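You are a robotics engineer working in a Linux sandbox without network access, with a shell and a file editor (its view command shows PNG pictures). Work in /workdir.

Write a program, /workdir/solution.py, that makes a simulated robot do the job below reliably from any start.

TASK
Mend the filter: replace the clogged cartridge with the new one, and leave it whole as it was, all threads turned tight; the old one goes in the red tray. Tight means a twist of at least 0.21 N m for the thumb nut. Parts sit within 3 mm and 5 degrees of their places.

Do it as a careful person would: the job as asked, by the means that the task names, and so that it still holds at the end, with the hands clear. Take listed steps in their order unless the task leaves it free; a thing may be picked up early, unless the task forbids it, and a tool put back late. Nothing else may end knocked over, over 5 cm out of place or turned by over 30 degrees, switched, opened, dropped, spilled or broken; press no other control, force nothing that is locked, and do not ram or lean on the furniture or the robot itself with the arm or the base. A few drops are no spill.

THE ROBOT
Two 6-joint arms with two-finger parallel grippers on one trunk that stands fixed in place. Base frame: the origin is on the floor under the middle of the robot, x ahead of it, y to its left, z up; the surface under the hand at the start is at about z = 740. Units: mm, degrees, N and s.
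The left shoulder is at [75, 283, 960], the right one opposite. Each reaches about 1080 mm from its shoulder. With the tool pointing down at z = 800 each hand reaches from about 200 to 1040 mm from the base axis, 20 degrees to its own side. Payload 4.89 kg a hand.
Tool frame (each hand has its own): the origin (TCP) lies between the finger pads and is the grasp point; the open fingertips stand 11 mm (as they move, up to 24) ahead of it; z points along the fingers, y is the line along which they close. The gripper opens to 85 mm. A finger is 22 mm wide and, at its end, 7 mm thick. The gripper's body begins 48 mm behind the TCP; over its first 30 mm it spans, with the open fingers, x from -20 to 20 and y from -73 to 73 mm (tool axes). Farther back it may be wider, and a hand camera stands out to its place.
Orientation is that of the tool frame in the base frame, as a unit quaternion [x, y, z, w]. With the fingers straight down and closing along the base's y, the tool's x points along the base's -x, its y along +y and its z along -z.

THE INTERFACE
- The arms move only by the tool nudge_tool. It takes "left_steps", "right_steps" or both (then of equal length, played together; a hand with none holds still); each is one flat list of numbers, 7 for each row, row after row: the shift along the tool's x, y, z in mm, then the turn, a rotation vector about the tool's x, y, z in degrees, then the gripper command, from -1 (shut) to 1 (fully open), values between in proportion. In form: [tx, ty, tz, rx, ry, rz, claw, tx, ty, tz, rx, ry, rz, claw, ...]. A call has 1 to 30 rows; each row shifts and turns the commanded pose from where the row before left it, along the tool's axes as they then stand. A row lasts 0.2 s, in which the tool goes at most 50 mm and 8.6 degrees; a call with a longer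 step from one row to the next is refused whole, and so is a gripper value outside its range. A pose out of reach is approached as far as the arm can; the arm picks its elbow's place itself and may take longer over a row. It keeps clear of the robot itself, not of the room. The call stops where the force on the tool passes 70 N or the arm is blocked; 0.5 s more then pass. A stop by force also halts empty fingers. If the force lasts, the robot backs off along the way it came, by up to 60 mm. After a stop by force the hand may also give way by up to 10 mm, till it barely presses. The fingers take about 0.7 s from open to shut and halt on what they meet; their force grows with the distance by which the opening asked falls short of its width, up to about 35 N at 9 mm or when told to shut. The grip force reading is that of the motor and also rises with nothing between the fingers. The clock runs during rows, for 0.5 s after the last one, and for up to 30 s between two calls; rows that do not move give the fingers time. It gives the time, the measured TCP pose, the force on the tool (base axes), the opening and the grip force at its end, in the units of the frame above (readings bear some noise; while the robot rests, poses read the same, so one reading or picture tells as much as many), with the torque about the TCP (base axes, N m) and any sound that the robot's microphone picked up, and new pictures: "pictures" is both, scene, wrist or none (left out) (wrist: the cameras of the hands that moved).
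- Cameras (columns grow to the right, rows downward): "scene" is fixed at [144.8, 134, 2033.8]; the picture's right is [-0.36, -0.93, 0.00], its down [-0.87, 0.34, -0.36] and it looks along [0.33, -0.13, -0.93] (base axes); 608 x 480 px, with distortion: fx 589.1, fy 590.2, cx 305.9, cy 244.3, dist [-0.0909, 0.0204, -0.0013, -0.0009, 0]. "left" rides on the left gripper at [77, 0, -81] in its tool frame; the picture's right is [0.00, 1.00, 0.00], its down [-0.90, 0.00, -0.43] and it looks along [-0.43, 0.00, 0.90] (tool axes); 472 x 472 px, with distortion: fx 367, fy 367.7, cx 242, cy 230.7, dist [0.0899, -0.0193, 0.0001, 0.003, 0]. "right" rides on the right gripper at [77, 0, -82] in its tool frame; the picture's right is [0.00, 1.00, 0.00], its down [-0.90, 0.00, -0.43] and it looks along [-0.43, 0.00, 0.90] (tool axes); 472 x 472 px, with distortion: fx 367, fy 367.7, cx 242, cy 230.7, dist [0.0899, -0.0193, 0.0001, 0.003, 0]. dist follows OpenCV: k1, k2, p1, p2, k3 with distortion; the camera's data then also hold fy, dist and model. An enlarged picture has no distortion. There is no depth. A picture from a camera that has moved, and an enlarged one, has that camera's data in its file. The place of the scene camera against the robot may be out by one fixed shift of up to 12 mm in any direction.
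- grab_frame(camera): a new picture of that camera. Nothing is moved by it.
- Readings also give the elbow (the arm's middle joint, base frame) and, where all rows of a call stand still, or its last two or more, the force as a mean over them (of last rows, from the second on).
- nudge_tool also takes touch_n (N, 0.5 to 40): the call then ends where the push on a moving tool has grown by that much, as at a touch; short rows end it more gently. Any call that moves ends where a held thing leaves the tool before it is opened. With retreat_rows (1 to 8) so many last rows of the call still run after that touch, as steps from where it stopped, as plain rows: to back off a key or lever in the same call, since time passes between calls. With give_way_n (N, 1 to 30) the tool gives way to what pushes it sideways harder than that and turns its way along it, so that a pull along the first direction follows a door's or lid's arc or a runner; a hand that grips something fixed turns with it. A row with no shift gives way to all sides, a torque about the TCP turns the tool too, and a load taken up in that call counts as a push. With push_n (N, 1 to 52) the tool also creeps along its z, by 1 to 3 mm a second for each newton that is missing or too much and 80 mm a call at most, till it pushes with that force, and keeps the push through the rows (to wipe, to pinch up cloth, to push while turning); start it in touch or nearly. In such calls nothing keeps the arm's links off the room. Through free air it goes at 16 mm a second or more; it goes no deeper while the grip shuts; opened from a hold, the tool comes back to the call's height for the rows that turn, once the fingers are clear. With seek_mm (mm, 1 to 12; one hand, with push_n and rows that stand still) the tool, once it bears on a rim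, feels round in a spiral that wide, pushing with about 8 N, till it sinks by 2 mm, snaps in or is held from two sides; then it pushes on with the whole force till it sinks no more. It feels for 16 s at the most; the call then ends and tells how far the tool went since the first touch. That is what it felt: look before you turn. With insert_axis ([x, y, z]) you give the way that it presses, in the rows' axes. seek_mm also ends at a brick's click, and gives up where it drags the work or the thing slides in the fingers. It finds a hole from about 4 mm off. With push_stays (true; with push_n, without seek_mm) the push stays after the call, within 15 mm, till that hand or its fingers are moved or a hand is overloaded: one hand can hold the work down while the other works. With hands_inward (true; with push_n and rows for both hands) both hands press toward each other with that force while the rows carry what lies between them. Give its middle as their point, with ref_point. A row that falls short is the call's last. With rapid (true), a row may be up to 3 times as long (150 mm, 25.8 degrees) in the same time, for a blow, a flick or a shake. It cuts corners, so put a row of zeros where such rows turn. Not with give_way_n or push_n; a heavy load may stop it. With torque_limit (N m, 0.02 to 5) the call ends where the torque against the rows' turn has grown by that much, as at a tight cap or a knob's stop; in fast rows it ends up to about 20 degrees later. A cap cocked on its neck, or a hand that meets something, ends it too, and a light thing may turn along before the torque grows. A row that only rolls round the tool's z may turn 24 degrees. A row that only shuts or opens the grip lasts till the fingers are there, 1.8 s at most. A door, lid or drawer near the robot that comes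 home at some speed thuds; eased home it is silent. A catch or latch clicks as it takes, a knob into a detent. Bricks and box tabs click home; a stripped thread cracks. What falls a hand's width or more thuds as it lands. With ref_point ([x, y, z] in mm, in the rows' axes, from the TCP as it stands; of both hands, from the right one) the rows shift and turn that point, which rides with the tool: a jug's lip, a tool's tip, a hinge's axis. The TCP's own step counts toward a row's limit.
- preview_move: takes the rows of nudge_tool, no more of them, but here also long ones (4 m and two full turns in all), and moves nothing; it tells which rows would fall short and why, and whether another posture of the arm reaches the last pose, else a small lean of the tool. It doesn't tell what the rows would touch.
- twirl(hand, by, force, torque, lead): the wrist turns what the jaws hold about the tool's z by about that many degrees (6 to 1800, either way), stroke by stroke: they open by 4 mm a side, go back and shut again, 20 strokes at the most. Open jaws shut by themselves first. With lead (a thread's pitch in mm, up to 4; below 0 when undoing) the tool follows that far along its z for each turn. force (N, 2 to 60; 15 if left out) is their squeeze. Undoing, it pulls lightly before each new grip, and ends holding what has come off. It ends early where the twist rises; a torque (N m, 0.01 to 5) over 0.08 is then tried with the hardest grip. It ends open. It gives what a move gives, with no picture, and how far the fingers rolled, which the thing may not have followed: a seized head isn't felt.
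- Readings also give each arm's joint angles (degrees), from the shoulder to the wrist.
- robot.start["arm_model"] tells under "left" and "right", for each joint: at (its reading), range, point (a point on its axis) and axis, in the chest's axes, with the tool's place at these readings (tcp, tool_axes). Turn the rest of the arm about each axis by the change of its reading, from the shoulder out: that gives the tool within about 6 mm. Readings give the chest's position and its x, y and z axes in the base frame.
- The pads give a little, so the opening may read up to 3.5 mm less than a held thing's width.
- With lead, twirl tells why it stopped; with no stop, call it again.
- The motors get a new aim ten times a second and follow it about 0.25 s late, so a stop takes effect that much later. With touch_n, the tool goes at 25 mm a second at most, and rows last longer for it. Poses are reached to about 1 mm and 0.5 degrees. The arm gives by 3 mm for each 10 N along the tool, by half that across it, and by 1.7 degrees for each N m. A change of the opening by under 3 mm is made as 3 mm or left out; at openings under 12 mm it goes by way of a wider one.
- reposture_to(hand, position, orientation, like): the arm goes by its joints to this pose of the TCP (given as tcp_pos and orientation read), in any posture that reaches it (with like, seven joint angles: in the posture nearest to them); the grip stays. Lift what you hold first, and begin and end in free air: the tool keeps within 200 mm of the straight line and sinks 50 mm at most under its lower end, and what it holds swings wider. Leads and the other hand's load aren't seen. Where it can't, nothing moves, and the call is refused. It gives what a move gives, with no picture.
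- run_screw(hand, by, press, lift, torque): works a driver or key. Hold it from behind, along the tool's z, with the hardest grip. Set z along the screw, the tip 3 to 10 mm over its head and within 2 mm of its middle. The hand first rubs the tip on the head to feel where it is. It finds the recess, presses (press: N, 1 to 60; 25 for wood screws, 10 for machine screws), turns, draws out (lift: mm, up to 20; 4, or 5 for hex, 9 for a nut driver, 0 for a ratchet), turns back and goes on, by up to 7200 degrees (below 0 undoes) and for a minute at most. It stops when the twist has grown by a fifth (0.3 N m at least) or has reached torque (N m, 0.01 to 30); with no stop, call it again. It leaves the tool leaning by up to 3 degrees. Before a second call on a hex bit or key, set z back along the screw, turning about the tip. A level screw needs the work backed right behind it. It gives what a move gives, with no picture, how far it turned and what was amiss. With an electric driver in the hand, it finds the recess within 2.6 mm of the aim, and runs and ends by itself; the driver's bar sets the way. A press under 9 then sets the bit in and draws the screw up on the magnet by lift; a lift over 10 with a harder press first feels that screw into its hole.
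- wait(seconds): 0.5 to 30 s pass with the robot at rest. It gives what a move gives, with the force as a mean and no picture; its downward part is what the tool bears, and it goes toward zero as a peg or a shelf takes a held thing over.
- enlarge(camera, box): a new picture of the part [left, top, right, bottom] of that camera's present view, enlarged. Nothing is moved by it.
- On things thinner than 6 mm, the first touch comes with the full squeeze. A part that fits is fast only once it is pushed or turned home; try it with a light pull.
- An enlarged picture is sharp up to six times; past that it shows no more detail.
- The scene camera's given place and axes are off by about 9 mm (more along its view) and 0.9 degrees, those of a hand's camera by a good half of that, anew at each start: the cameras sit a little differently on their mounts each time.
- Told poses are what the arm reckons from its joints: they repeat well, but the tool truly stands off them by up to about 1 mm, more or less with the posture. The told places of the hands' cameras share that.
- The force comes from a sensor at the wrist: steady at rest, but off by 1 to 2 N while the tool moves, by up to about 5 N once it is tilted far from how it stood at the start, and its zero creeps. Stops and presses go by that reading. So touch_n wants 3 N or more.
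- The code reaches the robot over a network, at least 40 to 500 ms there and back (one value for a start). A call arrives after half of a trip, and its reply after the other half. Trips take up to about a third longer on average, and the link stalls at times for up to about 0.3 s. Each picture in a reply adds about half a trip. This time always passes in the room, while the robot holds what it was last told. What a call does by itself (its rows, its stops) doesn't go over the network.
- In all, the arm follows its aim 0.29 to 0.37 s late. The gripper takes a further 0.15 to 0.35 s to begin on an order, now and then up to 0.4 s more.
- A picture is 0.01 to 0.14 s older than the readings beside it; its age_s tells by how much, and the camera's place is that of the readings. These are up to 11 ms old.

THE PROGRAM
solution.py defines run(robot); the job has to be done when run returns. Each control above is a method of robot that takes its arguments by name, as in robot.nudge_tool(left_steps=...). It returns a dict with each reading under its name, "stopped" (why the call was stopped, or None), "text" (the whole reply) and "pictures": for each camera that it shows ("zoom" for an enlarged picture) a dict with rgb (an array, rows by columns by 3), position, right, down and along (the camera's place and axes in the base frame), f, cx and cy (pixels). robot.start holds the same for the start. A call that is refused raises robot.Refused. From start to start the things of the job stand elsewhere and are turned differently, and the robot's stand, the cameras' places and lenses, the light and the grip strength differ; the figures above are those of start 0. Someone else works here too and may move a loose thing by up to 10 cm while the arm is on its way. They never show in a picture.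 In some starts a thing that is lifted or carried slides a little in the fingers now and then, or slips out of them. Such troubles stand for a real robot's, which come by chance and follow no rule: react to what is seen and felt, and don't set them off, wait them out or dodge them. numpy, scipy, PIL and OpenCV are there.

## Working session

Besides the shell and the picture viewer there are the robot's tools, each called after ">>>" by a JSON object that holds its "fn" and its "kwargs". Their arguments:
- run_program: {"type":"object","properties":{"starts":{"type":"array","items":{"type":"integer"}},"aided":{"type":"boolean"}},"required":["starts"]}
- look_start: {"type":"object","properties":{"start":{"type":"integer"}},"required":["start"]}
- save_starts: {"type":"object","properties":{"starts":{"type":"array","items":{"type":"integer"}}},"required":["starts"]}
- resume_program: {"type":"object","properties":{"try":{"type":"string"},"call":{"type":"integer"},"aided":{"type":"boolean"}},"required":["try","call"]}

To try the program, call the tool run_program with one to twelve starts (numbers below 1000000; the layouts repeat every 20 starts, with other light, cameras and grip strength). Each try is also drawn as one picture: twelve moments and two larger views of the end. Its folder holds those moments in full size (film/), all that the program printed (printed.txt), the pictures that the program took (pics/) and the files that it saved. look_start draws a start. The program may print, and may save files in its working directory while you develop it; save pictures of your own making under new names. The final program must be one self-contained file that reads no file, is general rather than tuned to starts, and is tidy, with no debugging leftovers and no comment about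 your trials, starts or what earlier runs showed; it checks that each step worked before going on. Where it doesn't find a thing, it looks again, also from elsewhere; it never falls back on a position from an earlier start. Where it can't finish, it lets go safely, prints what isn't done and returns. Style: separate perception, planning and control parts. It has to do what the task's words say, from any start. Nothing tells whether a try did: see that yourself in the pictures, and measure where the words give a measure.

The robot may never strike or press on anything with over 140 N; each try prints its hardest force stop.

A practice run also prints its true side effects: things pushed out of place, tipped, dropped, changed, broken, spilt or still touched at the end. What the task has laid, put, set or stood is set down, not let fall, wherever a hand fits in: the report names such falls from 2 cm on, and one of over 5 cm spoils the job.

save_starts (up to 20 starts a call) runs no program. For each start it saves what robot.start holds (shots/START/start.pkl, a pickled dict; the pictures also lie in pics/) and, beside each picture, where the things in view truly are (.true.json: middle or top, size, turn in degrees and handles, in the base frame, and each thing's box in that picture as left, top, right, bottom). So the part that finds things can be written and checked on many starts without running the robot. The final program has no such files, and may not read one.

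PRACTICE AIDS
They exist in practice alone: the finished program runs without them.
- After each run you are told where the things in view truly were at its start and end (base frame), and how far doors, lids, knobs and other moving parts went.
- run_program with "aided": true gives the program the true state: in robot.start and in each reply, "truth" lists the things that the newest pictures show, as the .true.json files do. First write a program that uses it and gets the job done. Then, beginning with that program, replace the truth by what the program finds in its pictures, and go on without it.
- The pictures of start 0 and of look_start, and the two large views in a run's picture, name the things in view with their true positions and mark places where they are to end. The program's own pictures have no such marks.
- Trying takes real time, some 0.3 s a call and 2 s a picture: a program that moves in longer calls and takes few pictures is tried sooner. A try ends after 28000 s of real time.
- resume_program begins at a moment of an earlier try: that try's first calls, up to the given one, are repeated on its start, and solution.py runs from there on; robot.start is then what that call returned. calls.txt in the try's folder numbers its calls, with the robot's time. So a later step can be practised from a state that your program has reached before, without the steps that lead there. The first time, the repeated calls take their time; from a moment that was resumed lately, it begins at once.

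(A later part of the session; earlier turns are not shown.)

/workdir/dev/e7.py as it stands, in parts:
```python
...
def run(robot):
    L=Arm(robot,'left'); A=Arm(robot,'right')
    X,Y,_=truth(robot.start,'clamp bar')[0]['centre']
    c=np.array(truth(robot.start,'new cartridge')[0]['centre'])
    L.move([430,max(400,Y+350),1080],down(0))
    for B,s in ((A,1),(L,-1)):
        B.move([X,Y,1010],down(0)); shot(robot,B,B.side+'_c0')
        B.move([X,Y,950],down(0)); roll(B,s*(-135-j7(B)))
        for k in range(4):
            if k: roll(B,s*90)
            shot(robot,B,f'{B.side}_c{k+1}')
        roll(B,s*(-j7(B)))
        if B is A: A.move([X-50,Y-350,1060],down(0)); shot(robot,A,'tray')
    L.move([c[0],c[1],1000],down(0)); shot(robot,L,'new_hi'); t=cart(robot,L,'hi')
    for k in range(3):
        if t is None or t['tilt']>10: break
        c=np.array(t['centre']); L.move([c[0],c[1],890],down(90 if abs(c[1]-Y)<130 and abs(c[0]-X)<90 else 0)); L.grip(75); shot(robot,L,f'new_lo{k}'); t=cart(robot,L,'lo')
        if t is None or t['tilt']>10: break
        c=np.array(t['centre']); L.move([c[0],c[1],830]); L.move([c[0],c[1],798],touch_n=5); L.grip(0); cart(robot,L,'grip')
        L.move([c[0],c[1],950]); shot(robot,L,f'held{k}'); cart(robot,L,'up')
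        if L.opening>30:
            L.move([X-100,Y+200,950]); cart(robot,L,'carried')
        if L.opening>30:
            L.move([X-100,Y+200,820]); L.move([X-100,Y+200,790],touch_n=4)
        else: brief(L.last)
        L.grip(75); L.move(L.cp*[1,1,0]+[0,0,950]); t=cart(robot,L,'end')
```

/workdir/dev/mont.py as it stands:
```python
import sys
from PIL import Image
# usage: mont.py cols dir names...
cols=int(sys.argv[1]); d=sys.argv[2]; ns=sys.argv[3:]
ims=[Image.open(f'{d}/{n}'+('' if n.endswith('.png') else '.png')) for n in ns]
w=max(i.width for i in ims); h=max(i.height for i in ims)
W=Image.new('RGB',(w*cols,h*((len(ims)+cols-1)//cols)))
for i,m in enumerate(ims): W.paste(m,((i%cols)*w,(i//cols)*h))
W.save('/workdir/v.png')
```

>>> {"fn": "run_program", "kwargs": {"starts": [1,2,3,4,5,6,7,8,9,10,11,12], "aided": true}}

```text
start 1: the program crashed; ended at 36 s after 30 calls; force stops 0; side effects: none; picture: runs/008_start1/film.png
truly, at the start (base frame, mm): new cartridge middle [551.0, 317.0, 770.0], turned 114.0 degrees; clear sleeve middle [483.0, -100.0, 798.0], turned -90.0 degrees; filter lid middle [483.0, -100.0, 837.0], turned -90.0 degrees; clamp bar middle [483.0, -100.0, 854.0], turned -90.0 degrees; thumb nut middle [483.0, -40.0, 869.0], turned -90.0 degrees; thumb nut middle [483.0, -160.0, 869.0], turned -90.0 degrees; clogged cartridge middle [483.0, -100.0, 792.0], turned -90.0 degrees; red tray top [538.0, -400.0, 744.0], turned -180.0 degrees; leaflet middle [723.0, -236.0, 873.0], turned -91.0 degrees; red tray middle [538.0, -400.0, 757.0], turned -90.0 degrees
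truly, at the end (base frame, mm): new cartridge middle [551.0, 317.0, 770.0], turned 114.0 degrees; clear sleeve middle [483.0, -100.0, 798.0], turned -90.0 degrees; filter lid middle [483.0, -100.0, 837.0], turned -90.0 degrees; clamp bar middle [483.0, -100.0, 854.0], turned -90.0 degrees; thumb nut middle [483.0, -40.0, 869.0], turned -90.0 degrees; thumb nut middle [483.0, -160.0, 869.0], turned -90.0 degrees; clogged cartridge middle [483.0, -100.0, 792.0], turned -90.0 degrees; red tray top [538.0, -400.0, 744.0], turned -180.0 degrees; red tray middle [538.0, -400.0, 757.0], turned -90.0 degrees; leaflet middle [723.0, -236.0, 873.0], turned -91.0 degrees; plastic plant pot middle [678.0, -700.0, 800.0], turned -90.0 degrees
Traceback (most recent call last):
  File "solution.py", line 106, in run
    L.move([c[0],c[1],1000],down(0)); shot(robot,L,'new_hi'); t=cart(robot,L,'hi')
                                                                ~~~~^^^^^^^^^^^^^^
  File "solution.py", line 92, in cart
    t=t[0]; print(tag,r['clock'],t['centre'],t['tilt'],'rel',(np.array(t['centre'])-L.pos).round(1),'op',L.opening,(L.last['stopped'] or '')[:80]); return t
                      ~^^^^^^^^^
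KeyError: 'clock'

start 2: the program crashed; ended at 36 s after 30 calls; force stops 0; side effects: none; picture: runs/008_start2/film.png
truly, at the start (base frame, mm): new cartridge middle [639.0, 251.0, 770.0], turned 65.0 degrees; clear sleeve middle [533.0, 100.0, 798.0], turned -90.0 degrees; filter lid middle [533.0, 100.0, 837.0], turned -90.0 degrees; clamp bar middle [533.0, 100.0, 854.0], turned -90.0 degrees; thumb nut middle [533.0, 160.0, 869.0], turned -90.0 degrees; thumb nut middle [533.0, 40.0, 869.0], turned -90.0 degrees; clogged cartridge middle [533.0, 100.0, 792.0], turned -90.0 degrees; red tray top [588.0, -200.0, 744.0], turned 180.0 degrees; red tray middle [588.0, -200.0, 757.0], turned -90.0 degrees
truly, at the end (base frame, mm): new cartridge middle [639.0, 251.0, 770.0], turned 65.0 degrees; clear sleeve middle [533.0, 100.0, 798.0], turned -90.0 degrees; filter lid middle [533.0, 100.0, 837.0], turned -90.0 degrees; clamp bar middle [533.0, 100.0, 854.0], turned -90.0 degrees; thumb nut middle [533.0, 160.0, 869.0], turned -90.0 degrees; thumb nut middle [533.0, 40.0, 869.0], turned -90.0 degrees; clogged cartridge middle [533.0, 100.0, 792.0], turned -90.0 degrees; red tray top [588.0, -200.0, 744.0], turned 180.0 degrees; red tray middle [588.0, -200.0, 757.0], turned -90.0 degrees; leaflet middle [908.0, 82.0, 873.0], turned -105.0 degrees; plastic plant pot middle [728.0, -500.0, 800.0], turned -90.0 degrees
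Traceback (most recent call last):
  File "solution.py", line 106, in run
    L.move([c[0],c[1],1000],down(0)); shot(robot,L,'new_hi'); t=cart(robot,L,'hi')
                                                                ~~~~^^^^^^^^^^^^^^
  File "solution.py", line 92, in cart
    t=t[0]; print(tag,r['clock'],t['centre'],t['tilt'],'rel',(np.array(t['centre'])-L.pos).round(1),'op',L.opening,(L.last['stopped'] or '')[:80]); return t
                      ~^^^^^^^^^
KeyError: 'clock'

start 3: the program crashed; ended at 40 s after 30 calls; force stops 0; side effects: none; picture: runs/008_start3/film.png
truly, at the start (base frame, mm): new cartridge middle [533.0, 378.0, 770.0], turned 86.0 degrees; clear sleeve middle [583.0, 0.0, 798.0], turned -90.0 degrees; filter lid middle [583.0, 0.0, 837.0], turned -90.0 degrees; clamp bar middle [583.0, 0.0, 854.0], turned -90.0 degrees; thumb nut middle [583.0, 60.0, 869.0], turned -90.0 degrees; thumb nut middle [583.0, -60.0, 869.0], turned -90.0 degrees; clogged cartridge middle [583.0, 0.0, 792.0], turned -90.0 degrees; red tray top [638.0, -300.0, 744.0], turned 180.0 degrees; red tray middle [638.0, -300.0, 757.0], turned -90.0 degrees
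truly, at the end (base frame, mm): new cartridge middle [533.0, 378.0, 770.0], turned 86.0 degrees; red tray top [638.0, -300.0, 744.0], turned 180.0 degrees; red tray middle [638.0, -300.0, 757.0], turned -90.0 degrees; plastic plant pot middle [778.0, -600.0, 800.0], turned -90.0 degrees
Traceback (most recent call last):
  File "solution.py", line 106, in run
    L.move([c[0],c[1],1000],down(0)); shot(robot,L,'new_hi'); t=cart(robot,L,'hi')
                                                                ~~~~^^^^^^^^^^^^^^
  File "solution.py", line 92, in cart
    t=t[0]; print(tag,r['clock'],t['centre'],t['tilt'],'rel',(np.array(t['centre'])-L.pos).round(1),'op',L.opening,(L.last['stopped'] or '')[:80]); return t
                      ~^^^^^^^^^
KeyError: 'clock'

start 4: the program crashed; ended at 39 s after 30 calls; force stops 0; side effects: none; picture: runs/008_start4/film.png
truly, at the start (base frame, mm): new cartridge middle [670.0, 314.0, 770.0], turned 57.0 degrees; clear sleeve middle [583.0, 50.0, 798.0], turned -90.0 degrees; filter lid middle [583.0, 50.0, 837.0], turned -90.0 degrees; clamp bar middle [583.0, 50.0, 854.0], turned -90.0 degrees; thumb nut middle [583.0, 110.0, 869.0], turned -90.0 degrees; thumb nut middle [583.0, -10.0, 869.0], turned -90.0 degrees; clogged cartridge middle [583.0, 50.0, 792.0], turned -90.0 degrees; red tray top [638.0, -250.0, 744.0], turned 180.0 degrees; red tray middle [638.0, -250.0, 757.0], turned -90.0 degrees
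truly, at the end (base frame, mm): new cartridge middle [670.0, 314.0, 770.0], turned 57.0 degrees; clear sleeve middle [583.0, 50.0, 798.0], turned -90.0 degrees; filter lid middle [583.0, 50.0, 837.0], turned -90.0 degrees; clamp bar middle [583.0, 50.0, 854.0], turned -90.0 degrees; thumb nut middle [583.0, 110.0, 869.0], turned -90.0 degrees; thumb nut middle [583.0, -10.0, 869.0], turned -90.0 degrees; clogged cartridge middle [583.0, 50.0, 792.0], turned -90.0 degrees; red tray top [638.0, -250.0, 744.0], turned 180.0 degrees; leaflet middle [836.0, 189.0, 873.0], turned -89.0 degrees; red tray middle [638.0, -250.0, 757.0], turned -90.0 degrees; plastic plant pot middle [778.0, -550.0, 800.0], turned -90.0 degrees
Traceback (most recent call last):
  File "solution.py", line 106, in run
    L.move([c[0],c[1],1000],down(0)); shot(robot,L,'new_hi'); t=cart(robot,L,'hi')
                                                                ~~~~^^^^^^^^^^^^^^
  File "solution.py", line 92, in cart
    t=t[0]; print(tag,r['clock'],t['centre'],t['tilt'],'rel',(np.array(t['centre'])-L.pos).round(1),'op',L.opening,(L.last['stopped'] or '')[:80]); return t
                      ~^^^^^^^^^
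KeyError: 'clock'

start 5: the program crashed; ended at 38 s after 30 calls; force stops 0; side effects: none; picture: runs/008_start5/film.png
truly, at the start (base frame, mm): new cartridge middle [380.0, 93.0, 770.0], turned 57.0 degrees; clear sleeve middle [483.0, -50.0, 798.0], turned -90.0 degrees; filter lid middle [483.0, -50.0, 837.0], turned -90.0 degrees; clamp bar middle [483.0, -50.0, 854.0], turned -90.0 degrees; thumb nut middle [483.0, 10.0, 869.0], turned -90.0 degrees; thumb nut middle [483.0, -110.0, 869.0], turned -90.0 degrees; clogged cartridge middle [483.0, -50.0, 792.0], turned -90.0 degrees; red tray top [538.0, -350.0, 744.0], turned -180.0 degrees; red tray middle [538.0, -350.0, 757.0], turned -90.0 degrees
truly, at the end (base frame, mm): new cartridge middle [380.0, 93.0, 770.0], turned 57.0 degrees; clear sleeve middle [483.0, -50.0, 798.0], turned -90.0 degrees; filter lid middle [483.0, -50.0, 837.0], turned -90.0 degrees; clamp bar middle [483.0, -50.0, 854.0], turned -90.0 degrees; thumb nut middle [483.0, 10.0, 869.0], turned -90.0 degrees; thumb nut middle [483.0, -110.0, 869.0], turned -90.0 degrees; clogged cartridge middle [483.0, -50.0, 792.0], turned -90.0 degrees; red tray top [538.0, -350.0, 744.0], turned -180.0 degrees; red tray middle [538.0, -350.0, 757.0], turned -90.0 degrees; plastic plant pot middle [678.0, -650.0, 800.0], turned -90.0 degrees
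Traceback (most recent call last):
  File "solution.py", line 106, in run
    L.move([c[0],c[1],1000],down(0)); shot(robot,L,'new_hi'); t=cart(robot,L,'hi')
                                                                ~~~~^^^^^^^^^^^^^^
  File "solution.py", line 92, in cart
    t=t[0]; print(tag,r['clock'],t['centre'],t['tilt'],'rel',(np.array(t['centre'])-L.pos).round(1),'op',L.opening,(L.last['stopped'] or '')[:80]); return t
                      ~^^^^^^^^^
KeyError: 'clock'

start 6: the program crashed; ended at 48 s after 30 calls; force stops 0; side effects: none; picture: runs/008_start6/film.png
truly, at the start (base frame, mm): new cartridge middle [655.0, 319.0, 770.0], turned 29.0 degrees; clear sleeve middle [633.0, 100.0, 798.0], turned -90.0 degrees; filter lid middle [633.0, 100.0, 837.0], turned -90.0 degrees; clamp bar middle [633.0, 100.0, 854.0], turned -90.0 degrees; thumb nut middle [633.0, 160.0, 869.0], turned -90.0 degrees; thumb nut middle [633.0, 40.0, 869.0], turned -90.0 degrees; clogged cartridge middle [633.0, 100.0, 792.0], turned -90.0 degrees; red tray top [688.0, -200.0, 744.0], turned -180.0 degrees; red tray middle [688.0, -200.0, 757.0], turned -90.0 degrees
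truly, at the end (base frame, mm): new cartridge middle [655.0, 319.0, 770.0], turned 29.0 degrees; clear sleeve middle [633.0, 100.0, 798.0], turned -90.0 degrees; clamp bar middle [633.0, 100.0, 854.0], turned -90.0 degrees; clogged cartridge middle [633.0, 100.0, 792.0], turned -90.0 degrees; red tray top [688.0, -200.0, 744.0], turned -180.0 degrees; red tray middle [688.0, -200.0, 757.0], turned -90.0 degrees; leaflet middle [899.0, 30.0, 873.0], turned -81.0 degrees; plastic plant pot middle [828.0, -500.0, 800.0], turned -90.0 degrees
Traceback (most recent call last):
  File "solution.py", line 106, in run
    L.move([c[0],c[1],1000],down(0)); shot(robot,L,'new_hi'); t=cart(robot,L,'hi')
                                                                ~~~~^^^^^^^^^^^^^^
  File "solution.py", line 92, in cart
    t=t[0]; print(tag,r['clock'],t['centre'],t['tilt'],'rel',(np.array(t['centre'])-L.pos).round(1),'op',L.opening,(L.last['stopped'] or '')[:80]); return t
                      ~^^^^^^^^^
KeyError: 'clock'

start 7: the program crashed; ended at 35 s after 30 calls; force stops 0; side effects: none; picture: runs/008_start7/film.png
truly, at the start (base frame, mm): new cartridge middle [421.0, 134.0, 770.0], turned 43.0 degrees; clear sleeve middle [483.0, -50.0, 798.0], turned -90.0 degrees; filter lid middle [483.0, -50.0, 837.0], turned -90.0 degrees; clamp bar middle [483.0, -50.0, 854.0], turned -90.0 degrees; thumb nut middle [483.0, 10.0, 869.0], turned -90.0 degrees; thumb nut middle [483.0, -110.0, 869.0], turned -90.0 degrees; clogged cartridge middle [483.0, -50.0, 792.0], turned -90.0 degrees; red tray top [538.0, -350.0, 744.0], turned 180.0 degrees; red tray middle [538.0, -350.0, 757.0], turned -90.0 degrees
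truly, at the end (base frame, mm): new cartridge middle [421.0, 134.0, 770.0], turned 43.0 degrees; clear sleeve middle [483.0, -50.0, 798.0], turned -90.0 degrees; filter lid middle [483.0, -50.0, 837.0], turned -90.0 degrees; clamp bar middle [483.0, -50.0, 854.0], turned -90.0 degrees; thumb nut middle [483.0, 10.0, 869.0], turned -90.0 degrees; thumb nut middle [483.0, -110.0, 869.0], turned -90.0 degrees; clogged cartridge middle [483.0, -50.0, 792.0], turned -90.0 degrees; red tray top [538.0, -350.0, 744.0], turned 180.0 degrees; red tray middle [538.0, -350.0, 757.0], turned -90.0 degrees; plastic plant pot middle [678.0, -650.0, 800.0], turned -90.0 degrees
Traceback (most recent call last):
  File "solution.py", line 106, in run
    L.move([c[0],c[1],1000],down(0)); shot(robot,L,'new_hi'); t=cart(robot,L,'hi')
                                                                ~~~~^^^^^^^^^^^^^^
  File "solution.py", line 92, in cart
    t=t[0]; print(tag,r['clock'],t['centre'],t['tilt'],'rel',(np.array(t['centre'])-L.pos).round(1),'op',L.opening,(L.last['stopped'] or '')[:80]); return t
                      ~^^^^^^^^^
KeyError: 'clock'

start 8: the program crashed; ended at 45 s after 30 calls; force stops 0; side effects: none; picture: runs/008_start8/film.png
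truly, at the start (base frame, mm): new cartridge middle [491.0, 420.0, 770.0], turned 82.0 degrees; clear sleeve middle [583.0, 50.0, 798.0], turned -90.0 degrees; filter lid middle [583.0, 50.0, 837.0], turned -90.0 degrees; clamp bar middle [583.0, 50.0, 854.0], turned -90.0 degrees; thumb nut middle [583.0, 110.0, 869.0], turned -90.0 degrees; thumb nut middle [583.0, -10.0, 869.0], turned -90.0 degrees; clogged cartridge middle [583.0, 50.0, 792.0], turned -90.0 degrees; red tray top [638.0, -250.0, 744.0], turned 180.0 degrees; red tray middle [638.0, -250.0, 757.0], turned -90.0 degrees
truly, at the end (base frame, mm): new cartridge middle [491.0, 420.0, 770.0], turned 82.0 degrees; clear sleeve middle [583.0, 50.0, 798.0], turned -90.0 degrees; filter lid middle [583.0, 50.0, 837.0], turned -90.0 degrees; clamp bar middle [583.0, 50.0, 854.0], turned -90.0 degrees; thumb nut middle [583.0, 110.0, 869.0], turned -90.0 degrees; thumb nut middle [583.0, -10.0, 869.0], turned -90.0 degrees; clogged cartridge middle [583.0, 50.0, 792.0], turned -90.0 degrees; red tray top [638.0, -250.0, 744.0], turned 180.0 degrees; red tray middle [638.0, -250.0, 757.0], turned -90.0 degrees; plastic plant pot middle [778.0, -550.0, 800.0], turned -90.0 degrees
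Traceback (most recent call last):
  File "solution.py", line 106, in run
    L.move([c[0],c[1],1000],down(0)); shot(robot,L,'new_hi'); t=cart(robot,L,'hi')
                                                                ~~~~^^^^^^^^^^^^^^
  File "solution.py", line 92, in cart
    t=t[0]; print(tag,r['clock'],t['centre'],t['tilt'],'rel',(np.array(t['centre'])-L.pos).round(1),'op',L.opening,(L.last['stopped'] or '')[:80]); return t
                      ~^^^^^^^^^
KeyError: 'clock'

start 9: the program crashed; ended at 46 s after 30 calls; force stops 0; side effects: none; picture: runs/008_start9/film.png
truly, at the start (base frame, mm): new cartridge middle [509.0, 242.0, 770.0], turned 56.0 degrees; clear sleeve middle [583.0, 0.0, 798.0], turned -90.0 degrees; filter lid middle [583.0, 0.0, 837.0], turned -90.0 degrees; clamp bar middle [583.0, 0.0, 854.0], turned -90.0 degrees; thumb nut middle [583.0, 60.0, 869.0], turned -90.0 degrees; thumb nut middle [583.0, -60.0, 869.0], turned -90.0 degrees; clogged cartridge middle [583.0, 0.0, 792.0], turned -90.0 degrees; red tray top [638.0, -300.0, 744.0], turned 180.0 degrees; red tray middle [638.0, -300.0, 757.0], turned -90.0 degrees
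truly, at the end (base frame, mm): new cartridge middle [509.0, 242.0, 770.0], turned 56.0 degrees; clear sleeve middle [583.0, 0.0, 798.0], turned -90.0 degrees; filter lid middle [583.0, 0.0, 837.0], turned -90.0 degrees; clamp bar middle [583.0, 0.0, 854.0], turned -90.0 degrees; thumb nut middle [583.0, 60.0, 869.0], turned -90.0 degrees; thumb nut middle [583.0, -60.0, 869.0], turned -90.0 degrees; clogged cartridge middle [583.0, 0.0, 792.0], turned -90.0 degrees; red tray top [638.0, -300.0, 744.0], turned 180.0 degrees; red tray middle [638.0, -300.0, 757.0], turned -90.0 degrees; plastic plant pot middle [778.0, -600.0, 800.0], turned -90.0 degrees; leaflet middle [892.0, 73.0, 873.0], turned -110.0 degrees
Traceback (most recent call last):
  File "solution.py", line 106, in run
    L.move([c[0],c[1],1000],down(0)); shot(robot,L,'new_hi'); t=cart(robot,L,'hi')
                                                                ~~~~^^^^^^^^^^^^^^
  File "solution.py", line 92, in cart
    t=t[0]; print(tag,r['clock'],t['centre'],t['tilt'],'rel',(np.array(t['centre'])-L.pos).round(1),'op',L.opening,(L.last['stopped'] or '')[:80]); return t
                      ~^^^^^^^^^
KeyError: 'clock'

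start 10: the program crashed; ended at 35 s after 30 calls; force stops 0; side effects: none; picture: runs/008_start10/film.png
truly, at the start (base frame, mm): new cartridge middle [568.0, 136.0, 770.0], turned 79.0 degrees; clear sleeve middle [533.0, -50.0, 798.0], turned -90.0 degrees; filter lid middle [533.0, -50.0, 837.0], turned -90.0 degrees; clamp bar middle [533.0, -50.0, 854.0], turned -90.0 degrees; thumb nut middle [533.0, 10.0, 869.0], turned -90.0 degrees; thumb nut middle [533.0, -110.0, 869.0], turned -90.0 degrees; clogged cartridge middle [533.0, -50.0, 792.0], turned -90.0 degrees; red tray top [588.0, -350.0, 744.0], turned 180.0 degrees; red tray middle [588.0, -350.0, 757.0], turned -90.0 degrees
truly, at the end (base frame, mm): new cartridge middle [568.0, 136.0, 770.0], turned 79.0 degrees; clear sleeve middle [533.0, -50.0, 798.0], turned -90.0 degrees; filter lid middle [533.0, -50.0, 837.0], turned -90.0 degrees; clamp bar middle [533.0, -50.0, 854.0], turned -90.0 degrees; thumb nut middle [533.0, 10.0, 869.0], turned -90.0 degrees; thumb nut middle [533.0, -110.0, 869.0], turned -90.0 degrees; clogged cartridge middle [533.0, -50.0, 792.0], turned -90.0 degrees; red tray top [588.0, -350.0, 744.0], turned 180.0 degrees; red tray middle [588.0, -350.0, 757.0], turned -90.0 degrees; plastic plant pot middle [728.0, -650.0, 800.0], turned -90.0 degrees
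Traceback (most recent call last):
  File "solution.py", line 106, in run
    L.move([c[0],c[1],1000],down(0)); shot(robot,L,'new_hi'); t=cart(robot,L,'hi')
                                                                ~~~~^^^^^^^^^^^^^^
  File "solution.py", line 92, in cart
    t=t[0]; print(tag,r['clock'],t['centre'],t['tilt'],'rel',(np.array(t['centre'])-L.pos).round(1),'op',L.opening,(L.last['stopped'] or '')[:80]); return t
                      ~^^^^^^^^^
KeyError: 'clock'

start 11: the program crashed; ended at 36 s after 30 calls; force stops 0; side effects: none; picture: runs/008_start11/film.png
truly, at the start (base frame, mm): new cartridge middle [738.0, 215.0, 770.0], turned 38.0 degrees; clear sleeve middle [583.0, 100.0, 798.0], turned -90.0 degrees; filter lid middle [583.0, 100.0, 837.0], turned -90.0 degrees; clamp bar middle [583.0, 100.0, 854.0], turned -90.0 degrees; thumb nut middle [583.0, 160.0, 869.0], turned -90.0 degrees; thumb nut middle [583.0, 40.0, 869.0], turned -90.0 degrees; clogged cartridge middle [583.0, 100.0, 792.0], turned -90.0 degrees; red tray top [638.0, -200.0, 744.0], turned 180.0 degrees; red tray middle [638.0, -200.0, 757.0], turned -90.0 degrees
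truly, at the end (base frame, mm): new cartridge middle [738.0, 215.0, 770.0], turned 38.0 degrees; clear sleeve middle [583.0, 100.0, 798.0], turned -90.0 degrees; filter lid middle [583.0, 100.0, 837.0], turned -90.0 degrees; clamp bar middle [583.0, 100.0, 854.0], turned -90.0 degrees; thumb nut middle [583.0, 160.0, 869.0], turned -90.0 degrees; thumb nut middle [583.0, 40.0, 869.0], turned -90.0 degrees; clogged cartridge middle [583.0, 100.0, 792.0], turned -90.0 degrees; red tray top [638.0, -200.0, 744.0], turned 180.0 degrees; red tray middle [638.0, -200.0, 757.0], turned -90.0 degrees; leaflet middle [1001.0, 57.0, 873.0], turned -93.0 degrees; plastic plant pot middle [778.0, -500.0, 800.0], turned -90.0 degrees
Traceback (most recent call last):
  File "solution.py", line 106, in run
    L.move([c[0],c[1],1000],down(0)); shot(robot,L,'new_hi'); t=cart(robot,L,'hi')
                                                                ~~~~^^^^^^^^^^^^^^
  File "solution.py", line 92, in cart
    t=t[0]; print(tag,r['clock'],t['centre'],t['tilt'],'rel',(np.array(t['centre'])-L.pos).round(1),'op',L.opening,(L.last['stopped'] or '')[:80]); return t
                      ~^^^^^^^^^
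KeyError: 'clock'

start 12: the program crashed; ended at 37 s after 30 calls; force stops 0; side effects: none; picture: runs/008_start12/film.png
truly, at the start (base frame, mm): new cartridge middle [669.0, 85.0, 770.0], turned 134.0 degrees; clear sleeve middle [533.0, 0.0, 798.0], turned -90.0 degrees; filter lid middle [533.0, 0.0, 837.0], turned -90.0 degrees; clamp bar middle [533.0, 0.0, 854.0], turned -90.0 degrees; thumb nut middle [533.0, 60.0, 869.0], turned -90.0 degrees; thumb nut middle [533.0, -60.0, 869.0], turned -90.0 degrees; clogged cartridge middle [533.0, 0.0, 792.0], turned -90.0 degrees; red tray top [588.0, -300.0, 744.0], turned 180.0 degrees; red tray middle [588.0, -300.0, 757.0], turned -90.0 degrees
truly, at the end (base frame, mm): new cartridge middle [669.0, 85.0, 770.0], turned 134.0 degrees; clear sleeve middle [533.0, 0.0, 798.0], turned -90.0 degrees; filter lid middle [533.0, 0.0, 837.0], turned -90.0 degrees; clamp bar middle [533.0, 0.0, 854.0], turned -90.0 degrees; thumb nut middle [533.0, 60.0, 869.0], turned -90.0 degrees; thumb nut middle [533.0, -60.0, 869.0], turned -90.0 degrees; clogged cartridge middle [533.0, 0.0, 792.0], turned -90.0 degrees; red tray top [588.0, -300.0, 744.0], turned 180.0 degrees; leaflet middle [914.0, -46.0, 873.0], turned -100.0 degrees; red tray middle [588.0, -300.0, 757.0], turned -90.0 degrees; plastic plant pot middle [728.0, -600.0, 800.0], turned -90.0 degrees
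Traceback (most recent call last):
  File "solution.py", line 106, in run
    L.move([c[0],c[1],1000],down(0)); shot(robot,L,'new_hi'); t=cart(robot,L,'hi')
                                                                ~~~~^^^^^^^^^^^^^^
  File "solution.py", line 92, in cart
    t=t[0]; print(tag,r['clock'],t['centre'],t['tilt'],'rel',(np.array(t['centre'])-L.pos).round(1),'op',L.opening,(L.last['stopped'] or '')[:80]); return t
                      ~^^^^^^^^^
KeyError: 'clock'
```

```bash
cd /workdir; for s in 1 2 3 4 12; do stat -c '%y %n' runs/008_start$s/solution.py runs/008_start$s/printed.txt; done; python3 dev/mont.py 4 runs 008_start1/right_c{1,2,3,4} 008_start6/left_c{0,1,2,3} 008_start9/right_c{1,2} 008_start11/left_c{1,2}
```

```text
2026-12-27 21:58:22.216411949 +0000 runs/008_start1/solution.py
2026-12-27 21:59:03.931266369 +0000 runs/008_start1/printed.txt
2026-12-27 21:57:52.106225662 +0000 runs/008_start2/solution.py
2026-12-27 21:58:33.351265079 +0000 runs/008_start2/printed.txt
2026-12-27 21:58:22.972950880 +0000 runs/008_start3/solution.py
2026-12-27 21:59:07.579266523 +0000 runs/008_start3/printed.txt
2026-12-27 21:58:22.585913273 +0000 runs/008_start4/solution.py
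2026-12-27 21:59:06.387266473 +0000 runs/008_start4/printed.txt
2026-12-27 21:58:22.132478719 +0000 runs/008_start12/solution.py
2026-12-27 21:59:05.179266422 +0000 runs/008_start12/printed.txt
```

View /workdir/v.png

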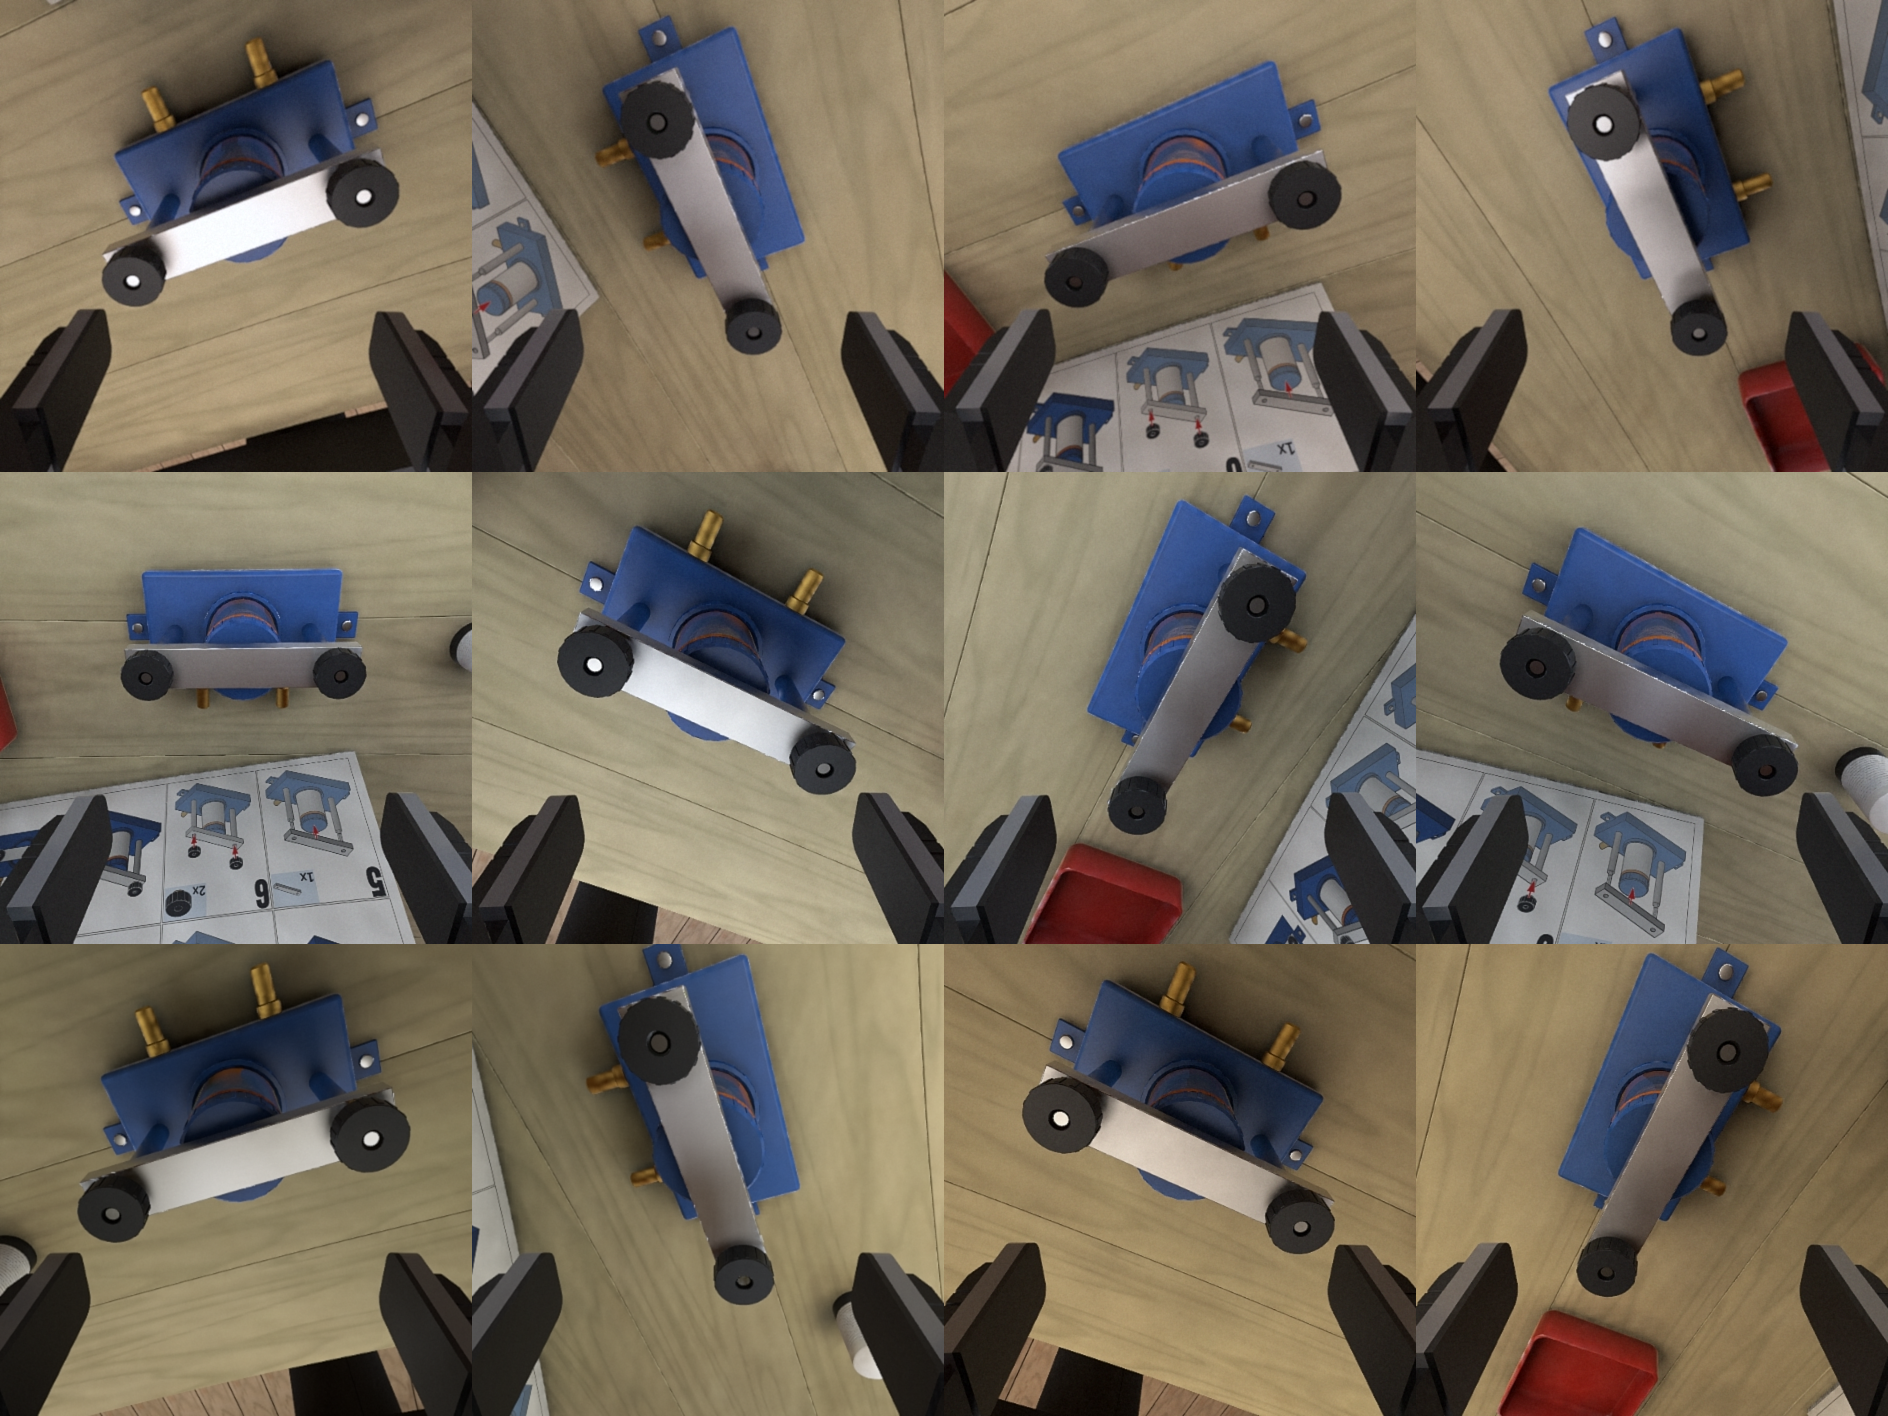

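```bash
cd /workdir; cat >> dev/lib0.py <<'E'
_log=open('log.txt','w')
import builtins
def print(*a): builtins.print(*a,file=_log,flush=True)
E
sed -i "s/print(tag,r\['clock'\]/print(tag,L.last['clock']/; s/for k in range(3):/for k in range(5):/" dev/e7.py; cat dev/lib0.py dev/e7.py > solution.py
```

```text
(no output)
```

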